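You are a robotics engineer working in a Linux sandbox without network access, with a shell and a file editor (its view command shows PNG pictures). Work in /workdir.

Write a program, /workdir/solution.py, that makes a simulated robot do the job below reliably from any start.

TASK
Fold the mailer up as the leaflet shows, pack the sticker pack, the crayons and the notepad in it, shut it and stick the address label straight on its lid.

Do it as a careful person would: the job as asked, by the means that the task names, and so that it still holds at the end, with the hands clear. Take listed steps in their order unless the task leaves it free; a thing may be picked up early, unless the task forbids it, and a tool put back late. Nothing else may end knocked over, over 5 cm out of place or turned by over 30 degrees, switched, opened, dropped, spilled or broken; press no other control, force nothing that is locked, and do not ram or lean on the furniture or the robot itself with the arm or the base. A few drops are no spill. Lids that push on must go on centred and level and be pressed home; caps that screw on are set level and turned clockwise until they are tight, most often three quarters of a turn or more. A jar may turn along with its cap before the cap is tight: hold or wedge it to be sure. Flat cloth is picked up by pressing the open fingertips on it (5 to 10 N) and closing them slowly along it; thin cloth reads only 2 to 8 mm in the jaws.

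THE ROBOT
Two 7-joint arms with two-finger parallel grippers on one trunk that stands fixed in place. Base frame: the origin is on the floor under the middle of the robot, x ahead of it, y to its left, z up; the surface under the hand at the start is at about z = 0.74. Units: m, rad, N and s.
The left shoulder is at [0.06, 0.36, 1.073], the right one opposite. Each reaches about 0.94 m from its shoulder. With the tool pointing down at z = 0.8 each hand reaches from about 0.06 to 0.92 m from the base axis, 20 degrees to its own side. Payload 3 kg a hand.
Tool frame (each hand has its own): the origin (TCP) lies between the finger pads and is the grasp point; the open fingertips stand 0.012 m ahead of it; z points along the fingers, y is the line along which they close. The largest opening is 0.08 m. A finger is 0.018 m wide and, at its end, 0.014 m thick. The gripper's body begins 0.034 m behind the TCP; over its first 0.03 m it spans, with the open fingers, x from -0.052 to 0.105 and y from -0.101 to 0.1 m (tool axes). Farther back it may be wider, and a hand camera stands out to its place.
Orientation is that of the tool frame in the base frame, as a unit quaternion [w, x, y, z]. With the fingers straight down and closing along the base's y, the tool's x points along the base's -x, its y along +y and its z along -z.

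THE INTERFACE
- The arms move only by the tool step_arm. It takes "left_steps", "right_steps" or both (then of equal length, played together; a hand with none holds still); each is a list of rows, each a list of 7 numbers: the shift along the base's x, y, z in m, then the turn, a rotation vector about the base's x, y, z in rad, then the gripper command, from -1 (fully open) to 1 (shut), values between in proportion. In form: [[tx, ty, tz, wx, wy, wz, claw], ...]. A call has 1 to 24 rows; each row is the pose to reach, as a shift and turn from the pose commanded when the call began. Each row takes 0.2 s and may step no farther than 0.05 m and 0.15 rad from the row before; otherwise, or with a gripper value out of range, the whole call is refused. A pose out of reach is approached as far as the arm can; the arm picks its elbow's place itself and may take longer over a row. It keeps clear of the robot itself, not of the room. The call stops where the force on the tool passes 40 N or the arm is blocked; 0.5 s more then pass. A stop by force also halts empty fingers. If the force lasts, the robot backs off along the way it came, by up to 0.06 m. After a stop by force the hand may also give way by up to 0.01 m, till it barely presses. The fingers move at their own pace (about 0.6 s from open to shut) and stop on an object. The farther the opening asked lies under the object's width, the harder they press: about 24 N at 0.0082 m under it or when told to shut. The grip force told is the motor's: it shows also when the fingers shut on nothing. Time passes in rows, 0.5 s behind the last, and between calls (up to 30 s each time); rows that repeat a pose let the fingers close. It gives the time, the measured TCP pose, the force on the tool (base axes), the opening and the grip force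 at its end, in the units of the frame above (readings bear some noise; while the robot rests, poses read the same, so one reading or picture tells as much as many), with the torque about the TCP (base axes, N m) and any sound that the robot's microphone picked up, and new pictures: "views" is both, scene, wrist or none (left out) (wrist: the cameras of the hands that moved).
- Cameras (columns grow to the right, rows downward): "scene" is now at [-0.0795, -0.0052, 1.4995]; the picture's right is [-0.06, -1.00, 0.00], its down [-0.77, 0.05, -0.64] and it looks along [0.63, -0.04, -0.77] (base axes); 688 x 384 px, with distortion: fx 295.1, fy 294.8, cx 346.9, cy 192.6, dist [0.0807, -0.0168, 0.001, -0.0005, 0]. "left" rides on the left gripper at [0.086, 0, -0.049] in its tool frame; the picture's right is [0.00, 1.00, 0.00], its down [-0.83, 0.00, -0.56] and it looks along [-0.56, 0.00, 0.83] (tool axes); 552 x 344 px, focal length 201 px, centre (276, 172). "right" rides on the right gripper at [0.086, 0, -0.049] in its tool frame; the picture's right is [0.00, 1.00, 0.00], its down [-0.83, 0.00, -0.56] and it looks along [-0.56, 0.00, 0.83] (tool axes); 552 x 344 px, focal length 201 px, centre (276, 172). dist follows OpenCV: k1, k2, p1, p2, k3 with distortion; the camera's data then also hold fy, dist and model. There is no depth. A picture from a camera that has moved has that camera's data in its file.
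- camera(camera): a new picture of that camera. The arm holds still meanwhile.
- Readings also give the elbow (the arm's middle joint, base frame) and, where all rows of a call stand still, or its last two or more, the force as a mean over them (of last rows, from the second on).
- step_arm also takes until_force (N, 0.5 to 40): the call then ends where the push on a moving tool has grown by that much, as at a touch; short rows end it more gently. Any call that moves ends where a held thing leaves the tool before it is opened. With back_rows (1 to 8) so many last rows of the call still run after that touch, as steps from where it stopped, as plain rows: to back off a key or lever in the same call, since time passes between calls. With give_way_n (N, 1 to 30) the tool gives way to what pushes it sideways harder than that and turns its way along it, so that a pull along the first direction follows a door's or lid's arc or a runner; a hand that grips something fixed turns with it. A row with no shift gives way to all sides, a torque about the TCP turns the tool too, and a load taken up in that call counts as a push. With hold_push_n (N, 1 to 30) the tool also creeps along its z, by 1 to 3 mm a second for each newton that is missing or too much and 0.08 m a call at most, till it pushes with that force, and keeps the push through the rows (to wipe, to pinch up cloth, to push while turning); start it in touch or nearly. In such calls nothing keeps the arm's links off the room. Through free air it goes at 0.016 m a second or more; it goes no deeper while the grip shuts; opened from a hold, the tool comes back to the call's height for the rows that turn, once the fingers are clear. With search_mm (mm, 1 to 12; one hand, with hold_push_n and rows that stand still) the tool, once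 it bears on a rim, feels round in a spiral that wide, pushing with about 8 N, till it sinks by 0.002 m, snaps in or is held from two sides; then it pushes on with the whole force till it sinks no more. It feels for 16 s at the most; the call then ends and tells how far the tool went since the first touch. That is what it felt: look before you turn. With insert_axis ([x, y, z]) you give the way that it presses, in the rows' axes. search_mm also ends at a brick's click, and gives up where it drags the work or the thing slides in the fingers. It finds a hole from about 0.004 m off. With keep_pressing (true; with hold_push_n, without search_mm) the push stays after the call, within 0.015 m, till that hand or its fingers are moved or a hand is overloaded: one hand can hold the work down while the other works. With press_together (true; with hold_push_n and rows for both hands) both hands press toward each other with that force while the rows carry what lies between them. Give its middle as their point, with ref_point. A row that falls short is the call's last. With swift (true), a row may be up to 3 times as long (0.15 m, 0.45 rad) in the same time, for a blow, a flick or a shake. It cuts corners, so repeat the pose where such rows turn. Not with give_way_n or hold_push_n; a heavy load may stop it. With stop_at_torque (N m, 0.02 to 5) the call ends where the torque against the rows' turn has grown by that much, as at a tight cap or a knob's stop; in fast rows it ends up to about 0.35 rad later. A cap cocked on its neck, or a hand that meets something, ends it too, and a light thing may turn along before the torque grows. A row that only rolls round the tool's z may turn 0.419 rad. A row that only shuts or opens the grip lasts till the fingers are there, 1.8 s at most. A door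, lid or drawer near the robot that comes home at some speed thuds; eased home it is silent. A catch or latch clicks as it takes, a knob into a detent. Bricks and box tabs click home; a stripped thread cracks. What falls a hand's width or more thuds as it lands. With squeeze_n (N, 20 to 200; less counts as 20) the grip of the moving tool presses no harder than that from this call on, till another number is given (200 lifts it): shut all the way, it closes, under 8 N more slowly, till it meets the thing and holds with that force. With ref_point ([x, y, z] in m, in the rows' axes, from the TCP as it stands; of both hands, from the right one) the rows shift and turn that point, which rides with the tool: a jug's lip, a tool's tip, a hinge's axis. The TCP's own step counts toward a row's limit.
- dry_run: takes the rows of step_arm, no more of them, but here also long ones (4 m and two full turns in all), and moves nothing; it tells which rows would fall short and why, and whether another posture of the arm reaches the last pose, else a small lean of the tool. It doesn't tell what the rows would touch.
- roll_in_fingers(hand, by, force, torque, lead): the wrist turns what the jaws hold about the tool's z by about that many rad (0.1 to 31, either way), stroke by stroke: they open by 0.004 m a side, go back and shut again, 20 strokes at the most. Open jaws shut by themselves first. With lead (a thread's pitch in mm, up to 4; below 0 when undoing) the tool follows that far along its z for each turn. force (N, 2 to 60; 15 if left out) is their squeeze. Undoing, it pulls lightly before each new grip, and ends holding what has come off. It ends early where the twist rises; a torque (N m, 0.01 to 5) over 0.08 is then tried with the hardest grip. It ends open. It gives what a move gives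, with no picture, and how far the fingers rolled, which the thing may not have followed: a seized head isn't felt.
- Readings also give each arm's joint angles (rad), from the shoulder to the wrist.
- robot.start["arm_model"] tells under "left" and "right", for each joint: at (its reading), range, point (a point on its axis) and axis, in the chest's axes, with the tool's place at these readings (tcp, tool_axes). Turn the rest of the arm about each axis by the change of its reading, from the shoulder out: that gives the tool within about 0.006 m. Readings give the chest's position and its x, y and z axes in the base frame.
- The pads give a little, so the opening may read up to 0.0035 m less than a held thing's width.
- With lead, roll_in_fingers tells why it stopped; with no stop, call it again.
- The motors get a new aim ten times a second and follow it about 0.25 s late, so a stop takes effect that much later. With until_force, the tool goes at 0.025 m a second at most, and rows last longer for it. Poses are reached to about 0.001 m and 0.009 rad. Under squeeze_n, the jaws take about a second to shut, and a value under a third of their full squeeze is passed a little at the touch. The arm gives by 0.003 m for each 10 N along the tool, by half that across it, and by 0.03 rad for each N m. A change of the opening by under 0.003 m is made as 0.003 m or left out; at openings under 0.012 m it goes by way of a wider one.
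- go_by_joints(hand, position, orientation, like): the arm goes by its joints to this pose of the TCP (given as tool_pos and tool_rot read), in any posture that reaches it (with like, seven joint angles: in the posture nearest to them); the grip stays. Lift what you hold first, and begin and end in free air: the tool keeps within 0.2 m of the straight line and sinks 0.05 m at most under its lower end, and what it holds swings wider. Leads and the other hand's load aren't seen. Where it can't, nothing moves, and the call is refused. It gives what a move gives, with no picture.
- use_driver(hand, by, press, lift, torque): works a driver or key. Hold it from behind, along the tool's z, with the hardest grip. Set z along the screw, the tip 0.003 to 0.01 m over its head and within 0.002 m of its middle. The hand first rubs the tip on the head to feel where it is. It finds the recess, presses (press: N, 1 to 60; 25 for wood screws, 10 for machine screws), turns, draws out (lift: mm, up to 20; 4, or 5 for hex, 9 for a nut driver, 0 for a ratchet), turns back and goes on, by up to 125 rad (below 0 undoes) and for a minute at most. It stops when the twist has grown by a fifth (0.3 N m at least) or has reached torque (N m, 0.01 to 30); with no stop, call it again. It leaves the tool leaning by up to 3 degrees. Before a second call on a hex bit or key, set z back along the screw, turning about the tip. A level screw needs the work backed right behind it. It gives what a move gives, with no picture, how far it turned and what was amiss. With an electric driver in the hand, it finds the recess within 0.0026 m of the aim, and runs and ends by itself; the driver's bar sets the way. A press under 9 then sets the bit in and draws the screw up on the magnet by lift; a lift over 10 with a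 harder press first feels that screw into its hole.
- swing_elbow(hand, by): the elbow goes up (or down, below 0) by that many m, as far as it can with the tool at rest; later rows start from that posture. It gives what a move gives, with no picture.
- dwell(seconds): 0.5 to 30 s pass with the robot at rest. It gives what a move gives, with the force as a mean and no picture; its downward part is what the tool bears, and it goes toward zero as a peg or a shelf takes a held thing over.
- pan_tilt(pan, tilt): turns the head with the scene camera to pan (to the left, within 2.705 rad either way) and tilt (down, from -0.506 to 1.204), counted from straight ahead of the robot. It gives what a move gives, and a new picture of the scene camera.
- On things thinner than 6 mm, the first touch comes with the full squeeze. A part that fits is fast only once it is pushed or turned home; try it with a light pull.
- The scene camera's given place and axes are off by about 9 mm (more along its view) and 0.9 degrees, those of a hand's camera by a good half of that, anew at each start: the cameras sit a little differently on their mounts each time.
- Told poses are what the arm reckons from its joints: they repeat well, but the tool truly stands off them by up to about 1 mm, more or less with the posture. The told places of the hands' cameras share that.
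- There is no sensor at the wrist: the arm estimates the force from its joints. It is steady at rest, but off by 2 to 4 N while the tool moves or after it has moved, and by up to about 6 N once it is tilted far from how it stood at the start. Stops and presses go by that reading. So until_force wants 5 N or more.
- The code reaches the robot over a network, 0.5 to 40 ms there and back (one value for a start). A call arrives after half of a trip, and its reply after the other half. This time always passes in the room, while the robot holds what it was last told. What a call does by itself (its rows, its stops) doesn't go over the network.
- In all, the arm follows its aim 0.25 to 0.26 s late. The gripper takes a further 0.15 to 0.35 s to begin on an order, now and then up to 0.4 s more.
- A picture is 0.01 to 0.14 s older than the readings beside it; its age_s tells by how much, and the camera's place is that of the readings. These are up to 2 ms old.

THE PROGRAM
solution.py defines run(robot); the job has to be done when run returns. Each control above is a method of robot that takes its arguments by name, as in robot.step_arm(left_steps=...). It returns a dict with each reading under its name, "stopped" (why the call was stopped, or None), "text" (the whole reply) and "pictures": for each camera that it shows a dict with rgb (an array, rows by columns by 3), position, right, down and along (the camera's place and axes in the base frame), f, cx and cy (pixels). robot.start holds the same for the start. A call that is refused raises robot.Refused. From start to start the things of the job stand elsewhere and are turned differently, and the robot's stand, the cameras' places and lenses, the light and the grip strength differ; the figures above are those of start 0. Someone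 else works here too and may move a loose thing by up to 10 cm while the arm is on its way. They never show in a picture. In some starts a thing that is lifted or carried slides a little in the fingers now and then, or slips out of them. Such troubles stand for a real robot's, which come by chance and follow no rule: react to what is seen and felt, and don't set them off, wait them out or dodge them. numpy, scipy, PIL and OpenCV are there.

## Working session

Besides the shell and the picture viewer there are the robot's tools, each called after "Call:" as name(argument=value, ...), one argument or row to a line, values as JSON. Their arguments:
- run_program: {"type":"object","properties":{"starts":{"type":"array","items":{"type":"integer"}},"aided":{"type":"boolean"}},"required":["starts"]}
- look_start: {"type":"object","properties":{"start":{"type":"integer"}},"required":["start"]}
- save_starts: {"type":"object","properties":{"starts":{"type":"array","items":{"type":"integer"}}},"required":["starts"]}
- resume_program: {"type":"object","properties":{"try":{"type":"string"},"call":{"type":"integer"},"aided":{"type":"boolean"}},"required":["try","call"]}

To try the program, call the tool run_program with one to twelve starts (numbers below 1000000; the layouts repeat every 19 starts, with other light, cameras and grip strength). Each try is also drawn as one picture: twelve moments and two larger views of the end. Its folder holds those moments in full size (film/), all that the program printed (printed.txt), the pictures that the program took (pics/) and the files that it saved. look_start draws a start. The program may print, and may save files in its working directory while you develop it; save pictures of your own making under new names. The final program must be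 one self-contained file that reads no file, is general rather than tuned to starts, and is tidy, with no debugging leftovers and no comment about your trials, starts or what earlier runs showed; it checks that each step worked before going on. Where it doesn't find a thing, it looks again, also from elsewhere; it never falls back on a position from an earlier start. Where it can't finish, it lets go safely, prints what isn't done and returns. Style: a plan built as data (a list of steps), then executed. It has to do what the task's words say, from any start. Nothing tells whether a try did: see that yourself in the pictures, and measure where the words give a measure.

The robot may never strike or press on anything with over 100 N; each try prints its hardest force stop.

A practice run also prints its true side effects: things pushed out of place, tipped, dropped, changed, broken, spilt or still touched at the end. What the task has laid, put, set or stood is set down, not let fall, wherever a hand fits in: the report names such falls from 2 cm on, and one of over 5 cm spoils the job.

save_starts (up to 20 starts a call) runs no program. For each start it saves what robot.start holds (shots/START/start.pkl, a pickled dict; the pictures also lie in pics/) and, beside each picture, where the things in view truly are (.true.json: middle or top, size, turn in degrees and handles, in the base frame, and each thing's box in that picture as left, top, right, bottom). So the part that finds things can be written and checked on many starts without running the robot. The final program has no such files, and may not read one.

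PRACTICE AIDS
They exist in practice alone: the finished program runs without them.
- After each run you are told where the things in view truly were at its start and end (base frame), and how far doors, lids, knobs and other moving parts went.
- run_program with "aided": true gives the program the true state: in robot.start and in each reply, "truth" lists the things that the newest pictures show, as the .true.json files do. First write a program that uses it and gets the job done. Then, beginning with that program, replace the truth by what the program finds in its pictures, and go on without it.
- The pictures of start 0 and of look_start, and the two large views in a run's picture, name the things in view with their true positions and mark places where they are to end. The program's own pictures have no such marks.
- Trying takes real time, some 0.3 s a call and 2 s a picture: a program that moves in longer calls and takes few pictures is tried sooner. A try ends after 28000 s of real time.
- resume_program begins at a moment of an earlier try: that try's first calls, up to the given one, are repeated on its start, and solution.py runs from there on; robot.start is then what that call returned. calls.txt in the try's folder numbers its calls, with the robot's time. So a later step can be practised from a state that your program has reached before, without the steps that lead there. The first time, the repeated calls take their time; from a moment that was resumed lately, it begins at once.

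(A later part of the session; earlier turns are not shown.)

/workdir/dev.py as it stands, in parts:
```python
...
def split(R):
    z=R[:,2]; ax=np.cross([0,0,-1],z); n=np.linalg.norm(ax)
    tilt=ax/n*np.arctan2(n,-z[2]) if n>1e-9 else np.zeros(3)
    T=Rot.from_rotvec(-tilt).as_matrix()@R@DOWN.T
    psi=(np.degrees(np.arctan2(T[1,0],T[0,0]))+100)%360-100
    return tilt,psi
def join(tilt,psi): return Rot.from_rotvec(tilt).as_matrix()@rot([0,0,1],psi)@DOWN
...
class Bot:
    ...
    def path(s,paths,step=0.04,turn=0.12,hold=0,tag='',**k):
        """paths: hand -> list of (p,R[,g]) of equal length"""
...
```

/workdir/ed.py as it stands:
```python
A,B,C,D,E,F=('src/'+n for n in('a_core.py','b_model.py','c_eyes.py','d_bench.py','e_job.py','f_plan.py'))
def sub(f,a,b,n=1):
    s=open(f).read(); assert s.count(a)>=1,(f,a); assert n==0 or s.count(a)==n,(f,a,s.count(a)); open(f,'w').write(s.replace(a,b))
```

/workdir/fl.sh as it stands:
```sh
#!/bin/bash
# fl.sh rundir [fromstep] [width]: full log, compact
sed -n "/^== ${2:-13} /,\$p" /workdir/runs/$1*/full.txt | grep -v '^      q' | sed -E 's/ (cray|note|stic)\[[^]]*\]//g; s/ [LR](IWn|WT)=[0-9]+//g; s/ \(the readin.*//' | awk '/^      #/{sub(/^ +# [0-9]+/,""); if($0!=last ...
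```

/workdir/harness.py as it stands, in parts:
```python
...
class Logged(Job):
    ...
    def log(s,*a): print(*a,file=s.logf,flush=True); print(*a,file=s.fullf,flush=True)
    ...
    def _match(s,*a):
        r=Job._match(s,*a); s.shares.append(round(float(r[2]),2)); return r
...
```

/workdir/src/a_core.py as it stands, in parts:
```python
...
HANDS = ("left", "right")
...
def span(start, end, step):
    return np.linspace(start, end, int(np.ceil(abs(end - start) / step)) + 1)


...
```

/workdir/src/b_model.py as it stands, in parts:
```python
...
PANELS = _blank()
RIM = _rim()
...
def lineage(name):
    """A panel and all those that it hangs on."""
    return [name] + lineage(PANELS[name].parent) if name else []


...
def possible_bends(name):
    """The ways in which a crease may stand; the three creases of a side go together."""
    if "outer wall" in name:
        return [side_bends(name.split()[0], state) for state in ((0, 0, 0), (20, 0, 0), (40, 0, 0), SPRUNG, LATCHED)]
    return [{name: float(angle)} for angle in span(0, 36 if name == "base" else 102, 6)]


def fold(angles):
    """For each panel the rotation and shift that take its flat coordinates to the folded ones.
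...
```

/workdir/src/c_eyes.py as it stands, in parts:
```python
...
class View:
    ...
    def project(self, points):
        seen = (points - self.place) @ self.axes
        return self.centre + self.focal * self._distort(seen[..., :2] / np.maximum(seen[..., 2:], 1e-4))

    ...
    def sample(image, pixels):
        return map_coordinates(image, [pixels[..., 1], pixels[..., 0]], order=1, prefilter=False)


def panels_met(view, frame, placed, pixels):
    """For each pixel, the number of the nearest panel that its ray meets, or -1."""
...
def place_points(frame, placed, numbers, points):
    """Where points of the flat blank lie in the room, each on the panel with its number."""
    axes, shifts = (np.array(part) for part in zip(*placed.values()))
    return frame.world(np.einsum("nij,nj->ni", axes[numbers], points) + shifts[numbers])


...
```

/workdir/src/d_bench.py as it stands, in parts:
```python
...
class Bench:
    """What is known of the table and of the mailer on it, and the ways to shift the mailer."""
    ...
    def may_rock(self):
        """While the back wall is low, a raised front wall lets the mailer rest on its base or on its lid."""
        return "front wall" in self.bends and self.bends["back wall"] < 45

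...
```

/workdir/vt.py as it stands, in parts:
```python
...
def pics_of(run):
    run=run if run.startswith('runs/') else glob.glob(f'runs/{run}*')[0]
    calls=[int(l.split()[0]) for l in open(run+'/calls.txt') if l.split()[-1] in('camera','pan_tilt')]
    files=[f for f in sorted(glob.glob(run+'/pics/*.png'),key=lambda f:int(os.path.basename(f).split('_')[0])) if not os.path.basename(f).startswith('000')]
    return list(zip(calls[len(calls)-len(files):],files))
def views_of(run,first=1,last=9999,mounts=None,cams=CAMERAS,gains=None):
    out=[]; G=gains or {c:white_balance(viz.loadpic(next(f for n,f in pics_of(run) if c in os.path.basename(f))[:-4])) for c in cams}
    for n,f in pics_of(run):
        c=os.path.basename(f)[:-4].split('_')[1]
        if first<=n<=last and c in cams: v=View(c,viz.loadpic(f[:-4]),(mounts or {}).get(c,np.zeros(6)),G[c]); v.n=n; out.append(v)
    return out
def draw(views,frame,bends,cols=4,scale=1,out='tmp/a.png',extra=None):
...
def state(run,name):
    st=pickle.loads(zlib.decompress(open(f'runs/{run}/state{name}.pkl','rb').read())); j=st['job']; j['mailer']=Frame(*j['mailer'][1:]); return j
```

```bash
cd /workdir; ./fl.sh 066 16 200; cat runs/066_start0/printed.txt
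```

```text
== 16 stick the label on the lid (call 491, t=0)
492 t=637 peel_label:1323 l -329,-32,200 F -1,-1,1 o80.0 | r 404,-7,203 F 0,0,0 o53.0    ## M[-0,0,1 y-0.6 t0] bw~91 LLW=90 L=91
494 t=638 peel_label:1323 l -329,-32,200 F -1,-1,0 o80.0 | r 441,21,205 F 0,-0,1 o40.0    ## M[-0,0,1 y-0.6 t0] LLW=90 L=91
  label err [ 1.4 -2.4  0. ] y0.4
497 t=639 peel_label:1326 l -330,-32,200 F -1,-0,-0 o80.0 | r 479,-30,224 F -0,2,-1 o40.0  
499 t=642 go_by_joints peel_label:1327 l -330,-32,200 F -1,-0,0 o80.0 | r 433,-33,169 F -1,-1,1 o40.0  
500 t=643 peel_label:1328 l -330,-32,200 F -2,-2,0 o80.0 | r 433,-33,83 F 1,-2,2 o40.0    ## M[-0,0,1 y-0.6 t0] bw~91 LLW=90 L=91
502 t=645 peel_label:1329 l -330,-32,200 F -1,-1,0 o80.0 | r 435,9,83 F 0,-2,2 o40.0  
504 t=647 peel_label:1330 l -330,-32,200 F 0,-2,1 o80.0 | r 436,9,88 F -1,-4,17 o1.2 g24  
506 t=652 peel_label:1332 l -330,-32,200 F 0,-0,0 o80.0 | r 436,31,163 F 0,-0,1 o0.3 g24  
508 t=654 peel_label:1332 l -330,-32,200 F -0,-0,1 o80.0 | r 436,32,179 F -2,-1,0 o0.3 g24  
510 t=657 approach:804 l -330,-32,200 F -0,-1,0 o80.0 | r 101,-13,188 F 0,-1,1 o0.3 g24    ## M[-0,0,1 y-0.6 t0] addr[108,14,161 y2 t45] LLW=90 L=91
515 t=659 stick_label:1343 l -330,-32,200 F 2,-1,-0 o80.0 | r 11,-12,143 F 0,-0,3 o0.3 g24    ## M[-0,0,1 y-0.6 t0] addr[18,14,117 y2 t45] L=91 RLW=89 TF=88
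517 t=664 stick_label:1344 l -330,-32,200 F 2,-1,0 o80.0 | r 11,-32,80 F -1,-0,2 o0.3 g24    ## M[-0,-1,1 y-0.6 t0] addr[18,3,72 y2 t8] L=91 RLW=89 TF=88
519 t=665 stick_label:1346 l -223,-10,176 F 2,0,0 o49.9 | r 11,-33,80 F -1,-1,2 o0.3 g24    ## M[-0,-1,1 y-0.6 t0] addr[18,3,72 y2 t7] L=91 RLW=89 TF=88
521 t=666 stick_label:1346 l -116,11,152 F -1,-0,1 o19.8 | r 11,-33,80 F 0,-1,1 o0.3 g24  
523 t=668 stick_label:1346 l 15,26,95 F -1,0,0 o0.0 g19 | r 11,-33,80 F -2,-1,1 o0.3 g24  
525 t=669 press:934 l 15,26,71 F -1,-1,-1 o0.0 g19 | r 11,-33,80 F -1,-1,1 o0.3 g24    ## M[-0,-1,1 y-0.6 t0] addr[18,2,72 y2 t7] L=91 RLW=89 TF=88
527 t=670 press:935 l 16,26,64 F -3,1,3 o0.0 g19 | r 11,-33,80 F -1,-0,1 o0.3 g24    ## M[-0,-1,1 y-0.6 t0] addr[18,2,71 y2 t11] L=91 RLW=89 TF=88
529 t=672 stick_label:1348 l 16,27,64 F -3,1,3 o0.0 g19 | r 12,-28,85 F -1,-2,1 o14.3    ## M[-0,-1,1 y-0.6 t0] addr[18,3,71 y2 t9] L=91 RLW=89 TF=88
531 t=675 stick_label:1351 l 16,27,64 F -3,1,3 o0.0 g19 | r 11,-73,86 F -0,-1,1 o14.3    ## M[-0,-1,1 y-0.6 t0] addr[18,-1,59 y2 t2] L=91 RLW=89 TF=88
533 t=676 stick_label:1352 l 15,26,105 F -3,2,1 o0.0 g19 | r 132,-74,205 F -2,-0,0 o14.3    ## M[-0,-1,1 y-0.6 t0] addr[18,-2,59 y2 t2] L=91 RLW=89 TF=88
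535 t=680 go_by_joints retire:721 l 15,26,106 F -1,-0,1 o0.0 g19 | r 377,-67,250 F 0,1,-0 o14.3  
536 t=682 retire:723 l 15,26,106 F -0,-1,0 o0.0 g19 | r 327,-65,200 F 1,1,1 o80.0  
== 17 press the label down (call 537, t=682)
538 t=684 smooth_label:1358 l 15,28,100 F -1,-1,1 o1.9 | r 327,-65,200 F 1,1,1 o80.0  
540 t=685 smooth_label:1358 l 16,29,96 F -2,1,-0 o5.9 | r 327,-65,200 F 1,1,1 o80.0  
542 t=686 smooth_label:1358 l 17,31,91 F -2,0,-0 o8.1 | r 327,-65,200 F 1,1,0 o80.0  
544 t=687 swing_elbow smooth_label:1358 l 16,31,91 F -2,-0,0 o8.1 | r 327,-65,200 F 0,1,0 o80.0  
545 t=688 smooth_label:1358 l 17,33,86 F -1,0,-1 o12.1 | r 327,-65,200 F -0,1,0 o80.0  
547 t=690 smooth_label:1358 l 17,33,84 F -1,2,1 o14.9 | r 327,-65,200 F -0,1,0 o80.0  
549 t=691 swing_elbow smooth_label:1358 l 16,33,84 F -1,1,0 o14.9 | r 327,-65,200 F -0,1,-0 o80.0  
550 t=694 smooth_label:1359 l 17,33,74 F -1,0,0 o14.9 | r 327,-65,200 F -0,1,0 o80.0    ## M[-0,-1,1 y-0.6 t0] addr[18,-1,59 y2 t2] L=91 RLW=89 TF=88
552 t=694 smooth_label:1358 l 16,16,83 F -2,0,1 o14.9 | r 327,-65,200 F 0,1,-1 o80.0  
554 t=697 smooth_label:1359 l 17,16,74 F -1,0,-0 o14.9 | r 327,-65,200 F 1,1,-1 o80.0  
556 t=698 smooth_label:1358 l 17,-1,84 F -1,1,-2 o14.9 | r 327,-65,200 F 1,1,-1 o80.0  
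558 t=700 smooth_label:1359 l 17,-0,74 F -2,0,1 o14.9 | r 327,-65,200 F 0,1,-1 o80.0    ## M[-0,-1,1 y-0.6 t0] addr[18,-1,59 y2 t2] L=92 RLW=89 TF=88
560 t=701 smooth_label:1358 l 17,-15,84 F -2,0,2 o14.9 | r 328,-65,200 F 1,1,-1 o80.0  
562 t=704 smooth_label:1359 l 17,-16,73 F 0,-2,-0 o14.9 | r 327,-65,200 F 1,1,-1 o80.0  
564 t=705 smooth_label:1358 l 17,-33,84 F -2,-1,-1 o14.9 | r 328,-65,200 F 1,1,-1 o80.0  
566 t=708 smooth_label:1359 l 17,-33,74 F -1,-1,-1 o14.9 | r 327,-65,200 F 1,1,-1 o80.0  
568 t=709 smooth_label:1360 l 16,-33,172 F 0,-0,-0 o14.9 | r 327,-65,200 F 0,-0,-1 o80.0  
570 t=711 go_by_joints retire:721 l -382,-33,250 F -1,-0,-1 o14.9 | r 327,-65,200 F 1,0,-1 o80.0  
571 t=712 retire:723 l -332,-35,201 F -3,1,-2 o80.0 | r 328,-65,200 F 1,1,-0 o80.0  
  #575 t=712 at 0.471,0.002,3 [0.95] BW:88 L:106 || M[-0,0,1 y-0.6 t0] addr[18,-1,59 y2 t2] L=92 RLW=89 TF=88
  TROUBLE the label is not seen straight on the lid
END call 578 t=712 ['press the label down']

press the label down: the label is not seen straight on the lid
```

View /workdir/runs/066_start0/film.png

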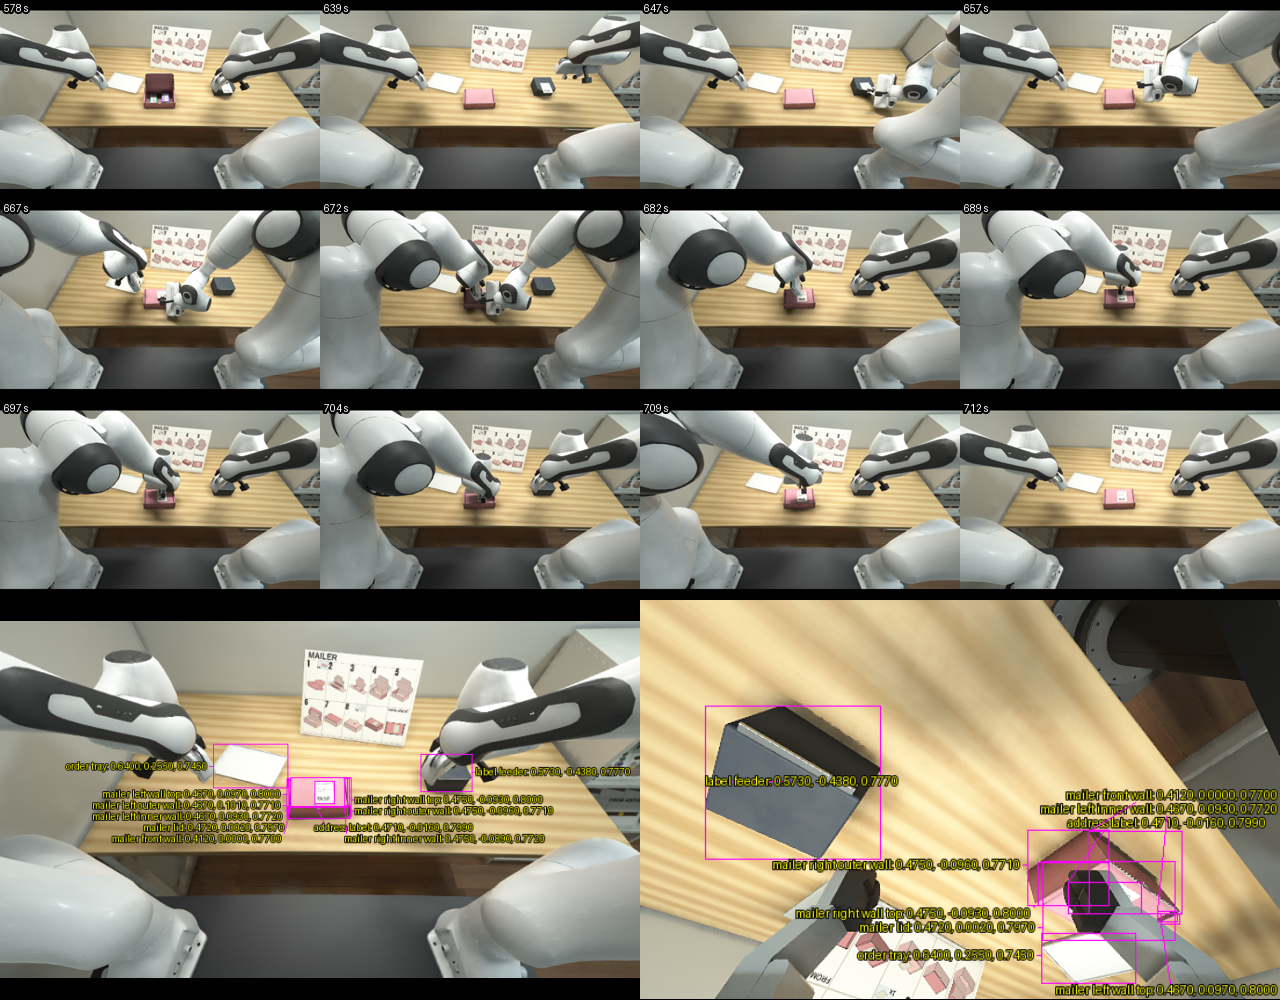

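```bash
cd /workdir && ls runs/066_start0/pics | tail -14; tail -8 runs/066_start0/calls.txt; python3 - <<'E'
import cv2,glob,numpy as np
fs=sorted(glob.glob('runs/066_start0/pics/*.png'))[-3:]
ims=[]
for f in fs:
    im=cv2.imread(f); print(f,im.shape)
    if 'scene' in f: im=cv2.resize(im[130:245,255:439],(552,344),interpolation=cv2.INTER_CUBIC)
    else: im=im[::-1,::-1]
    ims.append(im)
cv2.imwrite('tmp/a.png',np.hstack(ims))
E
ls runs/066_start0/pics/*.json | tail -3; cat $(ls runs/066_start0/pics/*.true.json | tail -1) | head -60
```

```text
619_scene.json
619_scene.png
620_scene.json
620_scene.png
621_left.json
621_left.png
622_right.json
622_right.png
623_left.json
623_left.png
624_right.json
624_right.png
625_scene.json
625_scene.png
571 712.1 s step_arm
572 712.1 s camera
573 712.1 s camera
574 712.2 s camera
575 712.2 s camera
576 712.3 s camera
577 712.3 s camera
578 712.3 s camera
runs/066_start0/pics/623_left.png (344, 552, 3)
runs/066_start0/pics/624_right.png (344, 552, 3)
runs/066_start0/pics/625_scene.png (384, 688, 3)
runs/066_start0/pics/623_left.json
runs/066_start0/pics/624_right.json
runs/066_start0/pics/625_scene.jsonls: cannot access 'runs/066_start0/pics/*.true.json': No such file or directory
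```

View /workdir/tmp/a.png

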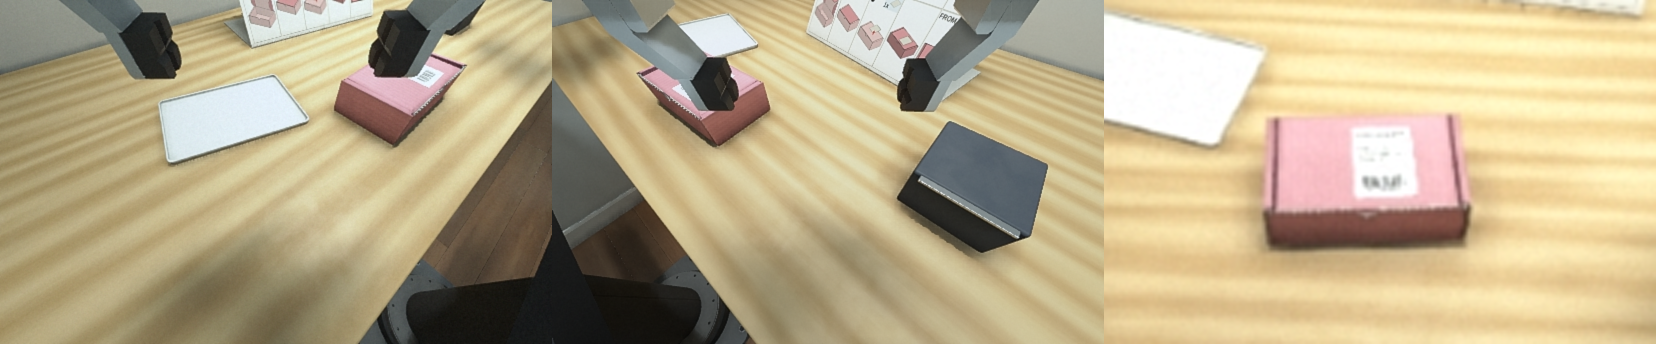

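```bash
cd /workdir && cat crop.py; python3 - <<'E'
exec(open('vt.py').read())
ps=pics_of('066')
for n,f in ps:
    if 492<=n<=535: print(n,f)
E
```

```text
"""crop.py run first last cams cols [x y w h scale]"""
import sys,glob,os,cv2,numpy as np
run=glob.glob(f'/workdir/runs/{sys.argv[1]}*')[0]; a,b=map(int,sys.argv[2:4]); cams=sys.argv[4].split(','); cols=int(sys.argv[5])
box=list(map(float,sys.argv[6:11])) or [250,110,200,170,2]
calls=[int(l.split()[0]) for l in open(run+'/calls.txt') if l.split()[-1] in('camera','pan_tilt')]
files=[f for f in sorted(glob.glob(run+'/pics/*.png'),key=lambda f:int(os.path.basename(f).split('_')[0])) if not os.path.basename(f).startswith('000')]
ims=[]; x,y,w,h=map(int,box[:4]); W,H=int(w*box[4]),int(h*box[4])
for n,f in zip(calls[::-1],files[::-1]):
    c=os.path.basename(f)[:-4].split('_')[1]
    if a<=n<=b and c in cams:
        im=cv2.imread(f); im=im[y:y+h,x:x+w] if c=='scene' else im[::-1,::-1]
        im=np.ascontiguousarray(cv2.resize(im,(W,H),interpolation=cv2.INTER_CUBIC)); cv2.putText(im,f'{n}',(3,16),0,.6,(0,0,255),2); ims.insert(0,im)
while len(ims)%cols: ims.append(np.zeros_like(ims[0]))
cv2.imwrite('/workdir/tmp/a.png',np.vstack([np.hstack(ims[i:i+cols]) for i in range(0,len(ims),cols)]))
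493 runs/066_start0/pics/540_scene.png
495 runs/066_start0/pics/542_scene.png
496 runs/066_start0/pics/543_right.png
498 runs/066_start0/pics/545_scene.png
501 runs/066_start0/pics/548_scene.png
503 runs/066_start0/pics/550_scene.png
505 runs/066_start0/pics/552_scene.png
507 runs/066_start0/pics/554_scene.png
509 runs/066_start0/pics/556_scene.png
511 runs/066_start0/pics/558_scene.png
512 runs/066_start0/pics/559_scene.png
513 runs/066_start0/pics/560_left.png
514 runs/066_start0/pics/561_right.png
516 runs/066_start0/pics/563_scene.png
518 runs/066_start0/pics/565_scene.png
520 runs/066_start0/pics/567_scene.png
522 runs/066_start0/pics/569_scene.png
524 runs/066_start0/pics/571_scene.png
526 runs/066_start0/pics/573_scene.png
528 runs/066_start0/pics/575_scene.png
530 runs/066_start0/pics/577_scene.png
532 runs/066_start0/pics/579_scene.png
534 runs/066_start0/pics/581_scene.png
```

```bash
cd /workdir && python3 - <<'E'
import cv2,numpy as np
P='runs/066_start0/pics/'
def sc(n,x,y,w=138,h=86): return cv2.resize(cv2.imread(P+f'{n}_scene.png')[y:y+h,x:x+w],(552,344),interpolation=cv2.INTER_CUBIC)
r=lambda n:cv2.imread(P+n+'.png')[::-1,::-1]
cv2.imwrite('tmp/a.png',np.vstack([np.hstack([r('543_right'),r('561_right'),r('560_left')]),np.hstack([sc(559,310,110),sc(565,290,140),sc(575,290,140)])]))
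E
```

```text
(no output)
```

View /workdir/tmp/a.png

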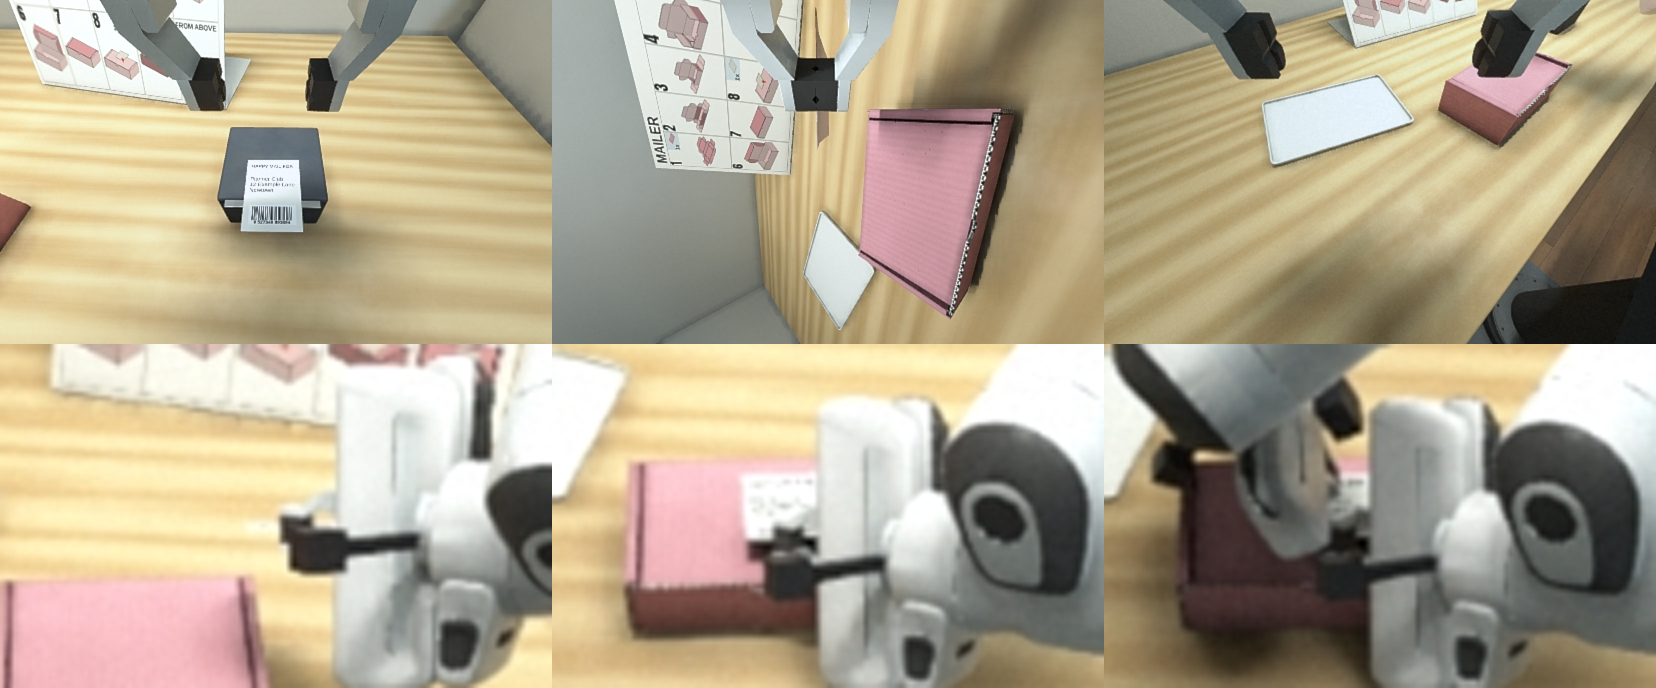

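```bash
cd /workdir && grep -n '#' runs/062_start0/log.txt | cut -c1-220; cat > tmp/g1.py <<'E'
exec(open('vt.py').read())
j=state('062_start0','14c'); print(j['bends'], j['mailer'].origin, j['mailer'].yaw)
vs=views_of('062',398,400,j['mounts'],gains=j['gains'])+views_of('062',424,426,j['mounts'],gains=j['gains'])
b={**j['bends'],'left lid wing':89,'right lid wing':89,'lid':10}
draw(vs,j['mailer'],b,cols=3)
E
python3 tmp/g1.py
```

```text
2:  #400 t=545 at 0.474,0.000,0 [0.95] LLW:23 BW:87 L:15 || M[-1,-0,1 y-0.3 t0] cray[-39,3,12 y-90 t0] LIWn=97 LLW=90 LWT=82 RIWn=96 RWT=84 note[41,3,28 y-90 t0] stic[39,4,11 y-90 t0]
5:  #426 t=578 at 0.475,0.000,1 [0.94] RLW:24 BW:88 L:13 || M[-1,0,1 y0.4 t0] cray[-39,3,12 y-90 t0] LIWn=97 LLW=90 LWT=82 RIWn=96 RLW=88 RWT=84 note[40,2,28 y89 t0] stic[39,3,11 y89 t0]
{'back wall': 86.71023678070688, 'lid': 14.904286029898458, 'front wall': 90, 'base': 0, 'right back ear': 90, 'right front ear': 90, 'left back ear': 90, 'left front ear': 90, 'left outer wall': 87.38856516715333, 'left wall top': 84, 'left inner wall': 96, 'right outer wall': 87.63884482307063, 'right wall top': 84, 'right inner wall': 96, 'left lid wing': 90.2, 'right lid wing': 89} [4.74322771e-01 4.39353341e-04 7.40000000e-01] -89.66835512779765
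```

View /workdir/tmp/a.png

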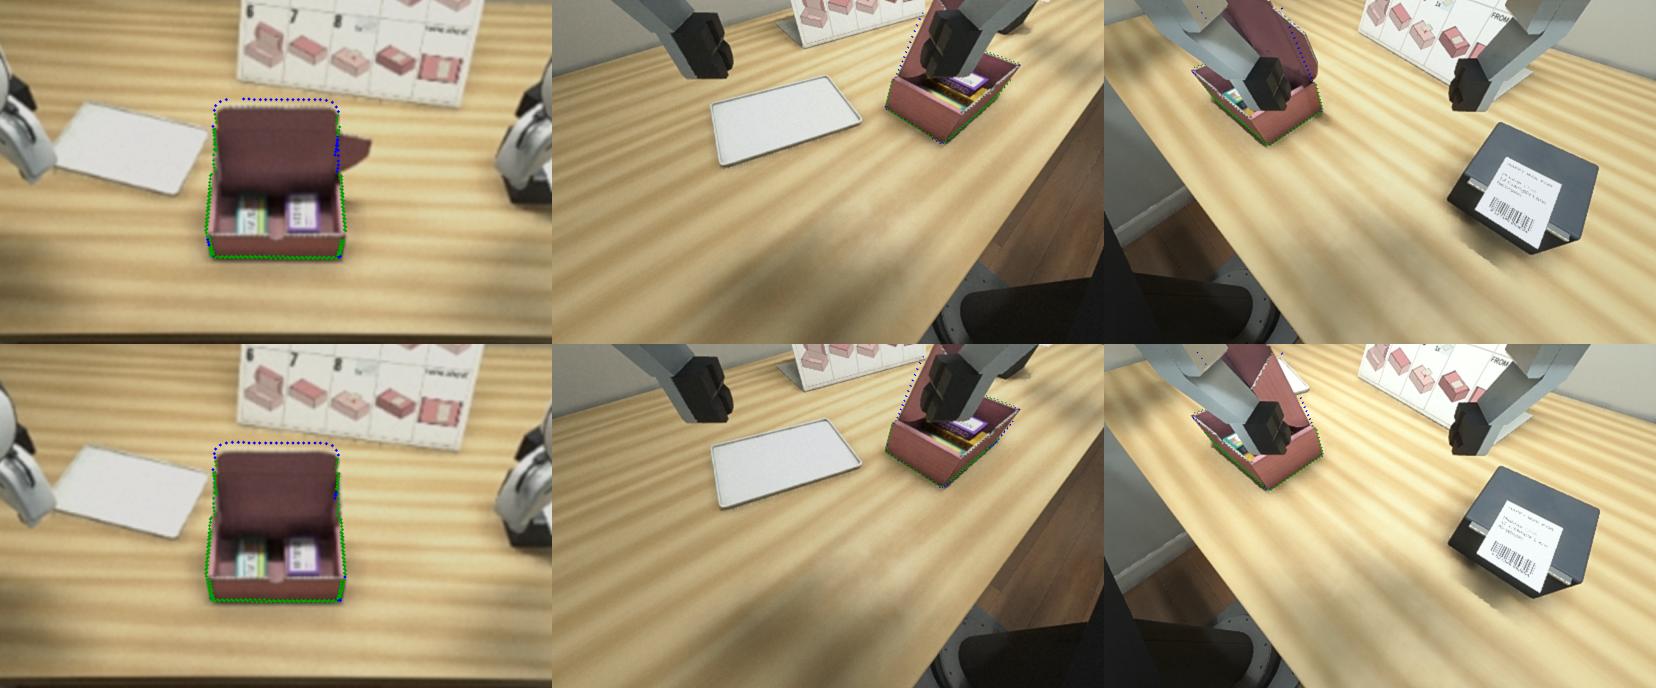

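```bash
cd /workdir && cat > tmp/g2.py <<'E'
exec(open('vt.py').read())
def parts(views, frame, bends, name):
    ways = possible_bends(name)
    placings = [fold({**bends, **way}) for way in ways]
    carried = np.flatnonzero([name in lineage(panel) for panel in PANELS])
    rim = np.isin(RIM.numbers, carried)
    for view in views:
        swept = view.project(np.vstack([place_points(frame, placed, RIM.numbers[rim], np.pad(RIM.points[rim], ((0, 0), (0, 1)))) for placed in placings]))
        low, high = np.clip([swept.min(0) - 4, swept.max(0) + 4], 0, view.size - 1)
        stride = max(1.0, np.sqrt(np.prod(high - low) / 2500))
        pixels = np.mgrid[low[0]:high[0]:stride, low[1]:high[1]:stride].reshape(2, -1).T
        pink, shade = view.sample(view.pink, pixels) > 0.5, np.log(view.sample(view.light, pixels)); wood=view.sample(view.wood,pixels)>.5
        R=[]
        for k, placed in enumerate(placings):
            met = panels_met(view, frame, placed, pixels)
            on = pink & (met >= 0)
            means = np.bincount(met[on], shade[on], len(PANELS)) / np.maximum(np.bincount(met[on], minlength=len(PANELS)), 1)
            R.append([np.sum(pink&(met<0)),np.sum(wood&(met>=0)),np.sum(~pink&~wood&(met>=0)),np.minimum(((shade[on] - means[met[on]]) / 0.4) ** 2, 1).sum()])
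        R=np.array(R); R-=R.min(0)
        print(view.camera,view.n,'stride',round(stride,1))
        for l,r in zip(('pink unexpl','on wood','on other','shade'),R.T): print(f'  {l:12}',' '.join(f'{x:3.0f}' for x in r))
j=state('062_start0','14c')
vs=views_of('062',424,426,j['mounts'],gains=j['gains'])
b={**j['bends'],'left lid wing':89,'right lid wing':89,'lid':14}
parts(vs,j['mailer'],b,'right lid wing')
parts(vs,j['mailer'],b,'left lid wing')
E
python3 tmp/g2.py
```

```text
scene 424 stride 1.0
  pink unexpl    0   0   0   0   0   0   0   0   0   0   0   0   0   0   0   0  12  14
  on wood      217 222 222 216 214 203 194 179 161 139 118  91  66  38  13   0   0   0
  on other      13  13  13  13  13  13  13  13  13  13  13  13  13  13  13   0   0   0
  shade          8   8   8   8   7   6   6   6   5   5   4   2   2   2   1   0   6   6
left 425 stride 1.2
  pink unexpl    0   0   0   0   0   0   0   0   0   0   0   0   0   0   0   0   0   0
  on wood        0   0   0   0   0   0   0   0   0   0   0   0   0   0   0   0   0   0
  on other       0  68 145 226 301 374 448 518 581 639 686 728 755 772 775 763 738 696
  shade          0   0   0   0   0   0   0   0   0   0   0   0   0   0   0   0   0   0
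right 426 stride 1.6
  pink unexpl    0   0   0   0   0   0   0   0   0   0   0   0   0   0   0   0   0   0
  on wood      208 144  96  45   0  29  30  30  22  20  20  20  20  20  20  20  20  18
  on other     153 134  83  37   0  31  35  35  34  24  24  24  24  24  24  24  24  12
  shade        119 119 119 119 119 118 112 105  99  89  84  78  69  58  41  21   5   0
scene 424 stride 1.0
  pink unexpl    1   1   1   1   1   1   1   1   1   1   1   1   1   1   0   1   2   4
  on wood      119 124 131 135 144 151 156 160 162 155 132 108  79  52  26   1   0   1
  on other     127 127 120 112  98  83  66  47  28  14  12  12  12  12  12  11   0   1
  shade          8   7   7   7   7   6   6   6   6   6   5   4   4   3   2   0   4   6
left 425 stride 1.6
  pink unexpl    0   0   0   0   0   0   0   0   0   0   0   0   0   0   0   0   0   0
  on wood      375 293 202 100   0  53  53  54  52  51  50  49  47  44  40  36  32  30
  on other      25  10   3   0   0   0   0   0   0   0   0   0   0   0   0   0   0   0
  shade         69  69  69  69  69  69  67  60  49  34  23  14   7   3   2   1   0   0
right 426 stride 1.2
  pink unexpl   19   1   0   0   0   0   0   0   0   0   0   0   0   0   0   0   0   0
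  on wood        0   3   9  18  32  52  82 110 134 153 167 173 175 171 162 148 130 110
  on other       0  61 134 202 267 325 370 411 455 491 525 550 574 586 593 589 578 555
  shade          0   2   2   2   2   2   2   2   3   3   3   3   3   3   3   3   4   4
```

```bash
cd /workdir && ls runs/05[2-9]*/state*c.pkl runs/06*/state*c.pkl | wc -l; cat > tmp/reg.py <<'E'
"""regression of the checks on stored pictures"""
exec(open('vt.py').read())
import re,sys
from multiprocessing import Pool
ab=lambda n:''.join(w[0] for w in n.split()).upper()+('n' if 'inner' in n else '')
def one(f):
    run=f.split('/')[1]; name=os.path.basename(f)[5:-4]
    st=pickle.loads(zlib.decompress(open(f,'rb').read())); j=state(run,name)
    L=[l for l in open(f'runs/{run}/log.txt') if (m:=re.match(r'  #(\d+) t=',l)) and int(m[1])>st['n']]
    if not L: return
    l=L[0]; n=int(re.match(r'  #(\d+)',l)[1]); head,truth=l.split('||')
    names=[p for p in PANELS if p in j.get('unsure',()) or (p not in('lid','back wall','base') and f' {ab(p)}:' in head)]
    if not names: return
    k=2 if j['holder'] else 3
    vs=views_of('runs/'+run,n-k+1,n,j['mounts'],gains=j.get('gains') if len(j.get('gains',()))==3 else None)
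    if len(vs)!=k: return
    b=Bench.__new__(Bench); b.__dict__.update(j)
    fr,bends,share=b._match(vs,b.mailer,names)
    T=dict(re.findall(r'(\w+)=(-?\d+)',truth))
    return f"{run} {name} {share:.2f} "+' '.join(f"{ab(p)}:{bends[p]:.0f}/{T.get(ab(p),'?')}" for p in dict.fromkeys([*names,'back wall','lid']))
fs=sorted(f for p in sys.argv[1:] for f in glob.glob(f'runs/{p}*/state*c.pkl'))
with Pool(4) as p:
    for r in p.map(one,fs):
        if r: print(r)
E
nproc; time python3 tmp/reg.py 05 06 > tmp/reg_old.txt; cat tmp/reg_old.txt
```

```text
73
2multiprocessing.pool.RemoteTraceback: 
"""
Traceback (most recent call last):
  File "/workdir/tmp/reg.py", line 18, in one
    fr,bends,share=b._match(vs,b.mailer,names)
                   ~~~~~~~~^^^^^^^^^^^^^^^^^^^
  File "<string>", line 791, in _match
TypeError: can't multiply sequence by non-int of type 'numpy.bool'
"""

The above exception was the direct cause of the following exception:

Traceback (most recent call last):
  File "/workdir/tmp/reg.py", line 23, in <module>
    for r in p.map(one,fs):
             ~~~~~^^^^^^^^
TypeError: can't multiply sequence by non-int of type 'numpy.bool'

real	0m9.760s
user	0m13.791s
sys	0m0.581s
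```

```bash
cd /workdir && python3 - <<'E'
exec(open('ed.py').read())
sub(D,'''        return "front wall" in self.bends and self.bends["back wall"] < 45''','''        return bool("front wall" in self.bends and self.bends["back wall"] < 45)''')
E
head -30 offline.py; time python3 tmp/reg.py 05 06 > tmp/reg_old.txt; cat tmp/reg_old.txt
```

```text
import sys,json,glob,pickle,zlib; sys.path.insert(0,'/workdir')
import model
exec(''.join(open(f).read() for f in ['src/a_core.py','src/b_model.py']+sorted(glob.glob('src/[c-f]_*.py'))))
EDGE=[.29,.44,.29,.34,.29,.24,.34,.34,.34,.29,.34,.34,.34,.39,.29,.24,.29,.29,.39]
LEAF=[.77,.93,.73,.8,.76,.68,.78,.75,.79,.72,.84,.81,.84,.89,.69,.69,.72,.74,.84]
WALL=[.72,.82,.78,.77,.71,.64,.72,.69,.65,.73,.69,.68,.66,.86,.75,.64,.68,.66,.71]
def layout(s):
    T={t['name']:t for f in glob.glob(f'shots/{s}/pics/*.true.json') for t in json.load(open(f))['things']}
    st,lb=T['sticker pack'],T['address label']
    tray=('tray',np.array([*st['centre'][:2],.751]),turn(UP,st['yaw']),np.array([.08,.12,.011]))
    R=turn(UP,lb['yaw']); fd=('feeder',np.array([*lb['centre'][:2],.7775])+R[:,1]*.029,R,np.array([.06,.072,.0385]))
    leaf=('leaflet',np.array([LEAF[s]+.05,-.05,.89]),np.eye(3),np.array([.03,.25,.15]))
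    wall=('wall',np.array([.3,WALL[s]+.05,1.]),np.eye(3),np.array([2,.05,1.]))
    return T,[tray,fd,leaf,wall]
def panel_boxes(frame,bends):
    out=[]; P=fold(bends)
    for n,p in PANELS.items():
        A,b=P[n]; L=[(p.outline.min(0),p.outline.max(0))]; g=np.sign(p.pivot[0])
        if 'wing' in n: L=[((87,165),(136,210)),((87,143),(122,218)),((87,125),(104,226))]
        if 'ear' in n: e=np.sign(p.pivot[1]); L=[((95,62*e),(150,102*e)),((95,62*e),(130,114*e))]
        for lo,hi in L:
            lo,hi=(np.array(v,float)*(g if len(L)>1 else 1,1) for v in (lo,hi))
            out.append(('m '+n,frame.world(A@np.array([*(lo+hi)/2,1.5])+b),frame.axes@A,np.array([*abs(hi-lo)/2,1.5])/1000))
    return out
class TrueRoom(Room):
    def __init__(s,obst,edge):
        cells=s.CORNER+s.CELL*np.stack(np.mgrid[:230,:400],-1); occ=[]
        for n,c,R,h in obst[:3]: occ.append((np.abs((cells-c[:2])@R[:2,:2])<h[:2]).all(-1))
        s.gaps=[1000*s.CELL*(distance_transform_edt(~o)-distance_transform_edt(o)) for o in (occ[0]|occ[1]|occ[2],occ[1]|occ[2],occ[2])]
class Dry(Job):
052_start3 02c 0.98 FW:81/? BW:20/? L:0/?
053_start0 01c 0.97 BW:20/? L:2/?
053_start0 02c 0.93 FW:82/? BW:18/? L:2/?
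053_start11 01c 0.97 BW:20/? L:2/?
053_start11 02c 0.99 FW:80/? BW:19/? L:1/?
053_start11 03c 0.87 B:0/? BW:86/? L:10/?
053_start11 04c 0.97 RFE:78/83 RBE:90/88 BW:67/66 L:7/9
053_start11 05c 0.94 LFE:78/79 LBE:87/85 BW:76/75 L:6/8
053_start11 06c 0.96 LOW:86/90 LWT:97/83 LIWn:84/96 BW:87/88 L:10/8
053_start4 01c 0.97 BW:19/? L:3/?
053_start4 02c 0.99 FW:82/? BW:18/? L:1/?
053_start4 03c 0.84 B:0/? BW:79/? L:17/?
053_start4 04c 0.97 RFE:78/78 RBE:88/87 BW:73/74 L:13/10
053_start4 05c 0.96 LFE:78/79 LBE:88/86 BW:75/75 L:10/9
053_start5 01c 0.98 BW:20/? L:2/?
053_start5 02c 0.97 FW:81/? BW:18/? L:1/?
053_start5 03c 0.85 B:0/? BW:83/? L:12/?
053_start5 04c 0.97 RFE:78/78 RBE:87/? BW:74/75 L:11/9
053_start5 05c 0.96 LFE:80/78 LBE:88/84 BW:73/73 L:10/9
056_start0 01c 0.98 BW:20/? L:2/?
056_start0 02c 0.92 FW:89/? BW:18/? L:2/?
056_start0 03c 0.79 B:0/? BW:84/? L:11/?
056_start0 04c 0.98 RFE:78/80 RBE:84/83 BW:73/73 L:9/9
056_start0 05c 0.95 LFE:77/78 LBE:87/83 BW:71/71 L:9/9
056_start0 06c 0.97 LOW:87/90 BW:87/88 L:10/8
056_start0 07c 0.97 ROW:88/90 BW:88/89 L:11/8
056_start0 13c 0.58 L:129/? LLW:78/12 RLW:68/9 BW:40/?
056_start1 01c 0.98 BW:21/? L:1/?
056_start1 02c 1.00 FW:81/? BW:19/? L:1/?
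056_start1 03c 0.87 B:0/? BW:85/? L:11/?
056_start1 04c 0.99 RFE:78/81 RBE:83/82 BW:73/73 L:10/10
056_start1 05c 0.97 LFE:78/81 LBE:85/83 BW:72/73 L:10/9
056_start1 06c 0.99 LOW:88/? BW:86/88 L:13/9
056_start1 07c 0.89 ROW:17/14 BW:87/90 L:10/7
056_start11 01c 0.97 BW:20/? L:2/?
056_start11 02c 0.85 FW:79/? BW:20/? L:0/?
056_start11 03c 0.80 B:0/? BW:84/? L:10/?
056_start11 04c 0.98 RFE:72/80 RBE:83/82 BW:76/75 L:8/10
056_start11 05c 0.98 LFE:78/79 LBE:85/83 BW:74/73 L:7/9
056_start11 06c 0.99 LOW:87/90 BW:87/88 L:11/10
056_start11 07c 0.96 ROW:87/90 BW:87/89 L:10/7
056_start14 01c 0.98 BW:20/? L:2/?
056_start14 02c 0.85 FW:94/? BW:18/? L:2/?
057_start0 13c 0.21 L:102/? LLW:33/60 RLW:90/30 BW:89/?
058_start0 13c 0.96 LLW:23/84 BW:87/? L:15/?
058_start0 14c 0.91 RLW:26/83 BW:88/? L:13/?
059_start0 13c 0.96 LLW:23/84 BW:87/? L:15/?
059_start0 14c 0.91 RLW:26/83 BW:89/? L:13/?
059_start0 16c 0.95 L:57/? TF:109/? BW:90/?
060_start0 13c 0.94 LLW:23/84 BW:87/? L:15/?
060_start0 14c 0.91 RLW:24/83 BW:89/? L:13/?
060_start0 15c 0.24 TF:92/? BW:96/? L:-8/?
061_start0 13c 0.95 LLW:23/84 BW:87/? L:15/?
061_start0 14c 0.92 RLW:26/83 BW:89/? L:13/?
061_start0 15c 0.96 TF:64/? BW:89/? L:22/?
062_start0 13c 0.95 LLW:23/90 BW:87/? L:15/?
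062_start0 14c 0.94 RLW:24/88 BW:88/? L:13/?
063_start0 13c 0.95 LLW:23/90 BW:87/? L:15/?
063_start0 14c 0.94 RLW:27/88 BW:88/? L:13/?
065_start0 15c 0.95 L:106/91 TF:102/? BW:89/?
real	0m11.560s
user	0m19.360s
sys	0m0.407s
```

```bash
cd /workdir && python3 - <<'E'
exec(open('ed.py').read())
sub(C,'''        pink, shade = view.sample(view.pink, pixels) > 0.5, np.log(view.sample(view.light, pixels))
''','''        if view.camera in HANDS:        # what is neither card nor table low in the picture may be the hand's own fingers
            pixels = pixels[(view.sample(view.pink + view.wood, pixels) > 0.5) | (pixels[:, 1] < 0.66 * view.size[1])]
        pink, shade = view.sample(view.pink, pixels) > 0.5, np.log(view.sample(view.light, pixels))
''')
sub(B,'''span(0, 36 if name == "base" else 102, 6)]''','''span(0, {"base": 36, "lid": 90}.get(name, 102), 6)]''')
E
python3 tmp/reg.py 05 06 > tmp/reg_new.txt; diff tmp/reg_old.txt tmp/reg_new.txt | grep '^>'
```

```text
> 053_start4 03c 0.84 B:0/? BW:79/? L:18/?
> 056_start0 02c 0.90 FW:97/? BW:18/? L:2/?
> 056_start0 13c 0.48 L:60/? LLW:36/12 RLW:35/9 BW:73/?
> 057_start0 13c 0.26 L:18/? LLW:25/60 RLW:87/30 BW:85/?
> 058_start0 13c 0.94 LLW:105/84 BW:88/? L:14/?
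> 058_start0 14c 0.97 RLW:83/83 BW:89/? L:13/?
> 059_start0 13c 0.94 LLW:104/84 BW:88/? L:14/?
> 059_start0 14c 0.97 RLW:82/83 BW:89/? L:12/?
> 059_start0 16c 0.91 L:43/? TF:65/? BW:89/?
> 060_start0 13c 0.92 LLW:104/84 BW:88/? L:14/?
> 060_start0 14c 0.96 RLW:82/83 BW:89/? L:13/?
> 061_start0 13c 0.94 LLW:104/84 BW:87/? L:14/?
> 061_start0 14c 0.96 RLW:82/83 BW:89/? L:13/?
> 062_start0 13c 0.96 LLW:104/90 BW:88/? L:14/?
> 062_start0 14c 0.94 RLW:108/88 BW:89/? L:12/?
> 063_start0 13c 0.95 LLW:104/90 BW:88/? L:14/?
> 063_start0 14c 0.94 RLW:108/88 BW:89/? L:13/?
> 065_start0 15c 0.95 L:89/91 TF:90/? BW:89/?
```

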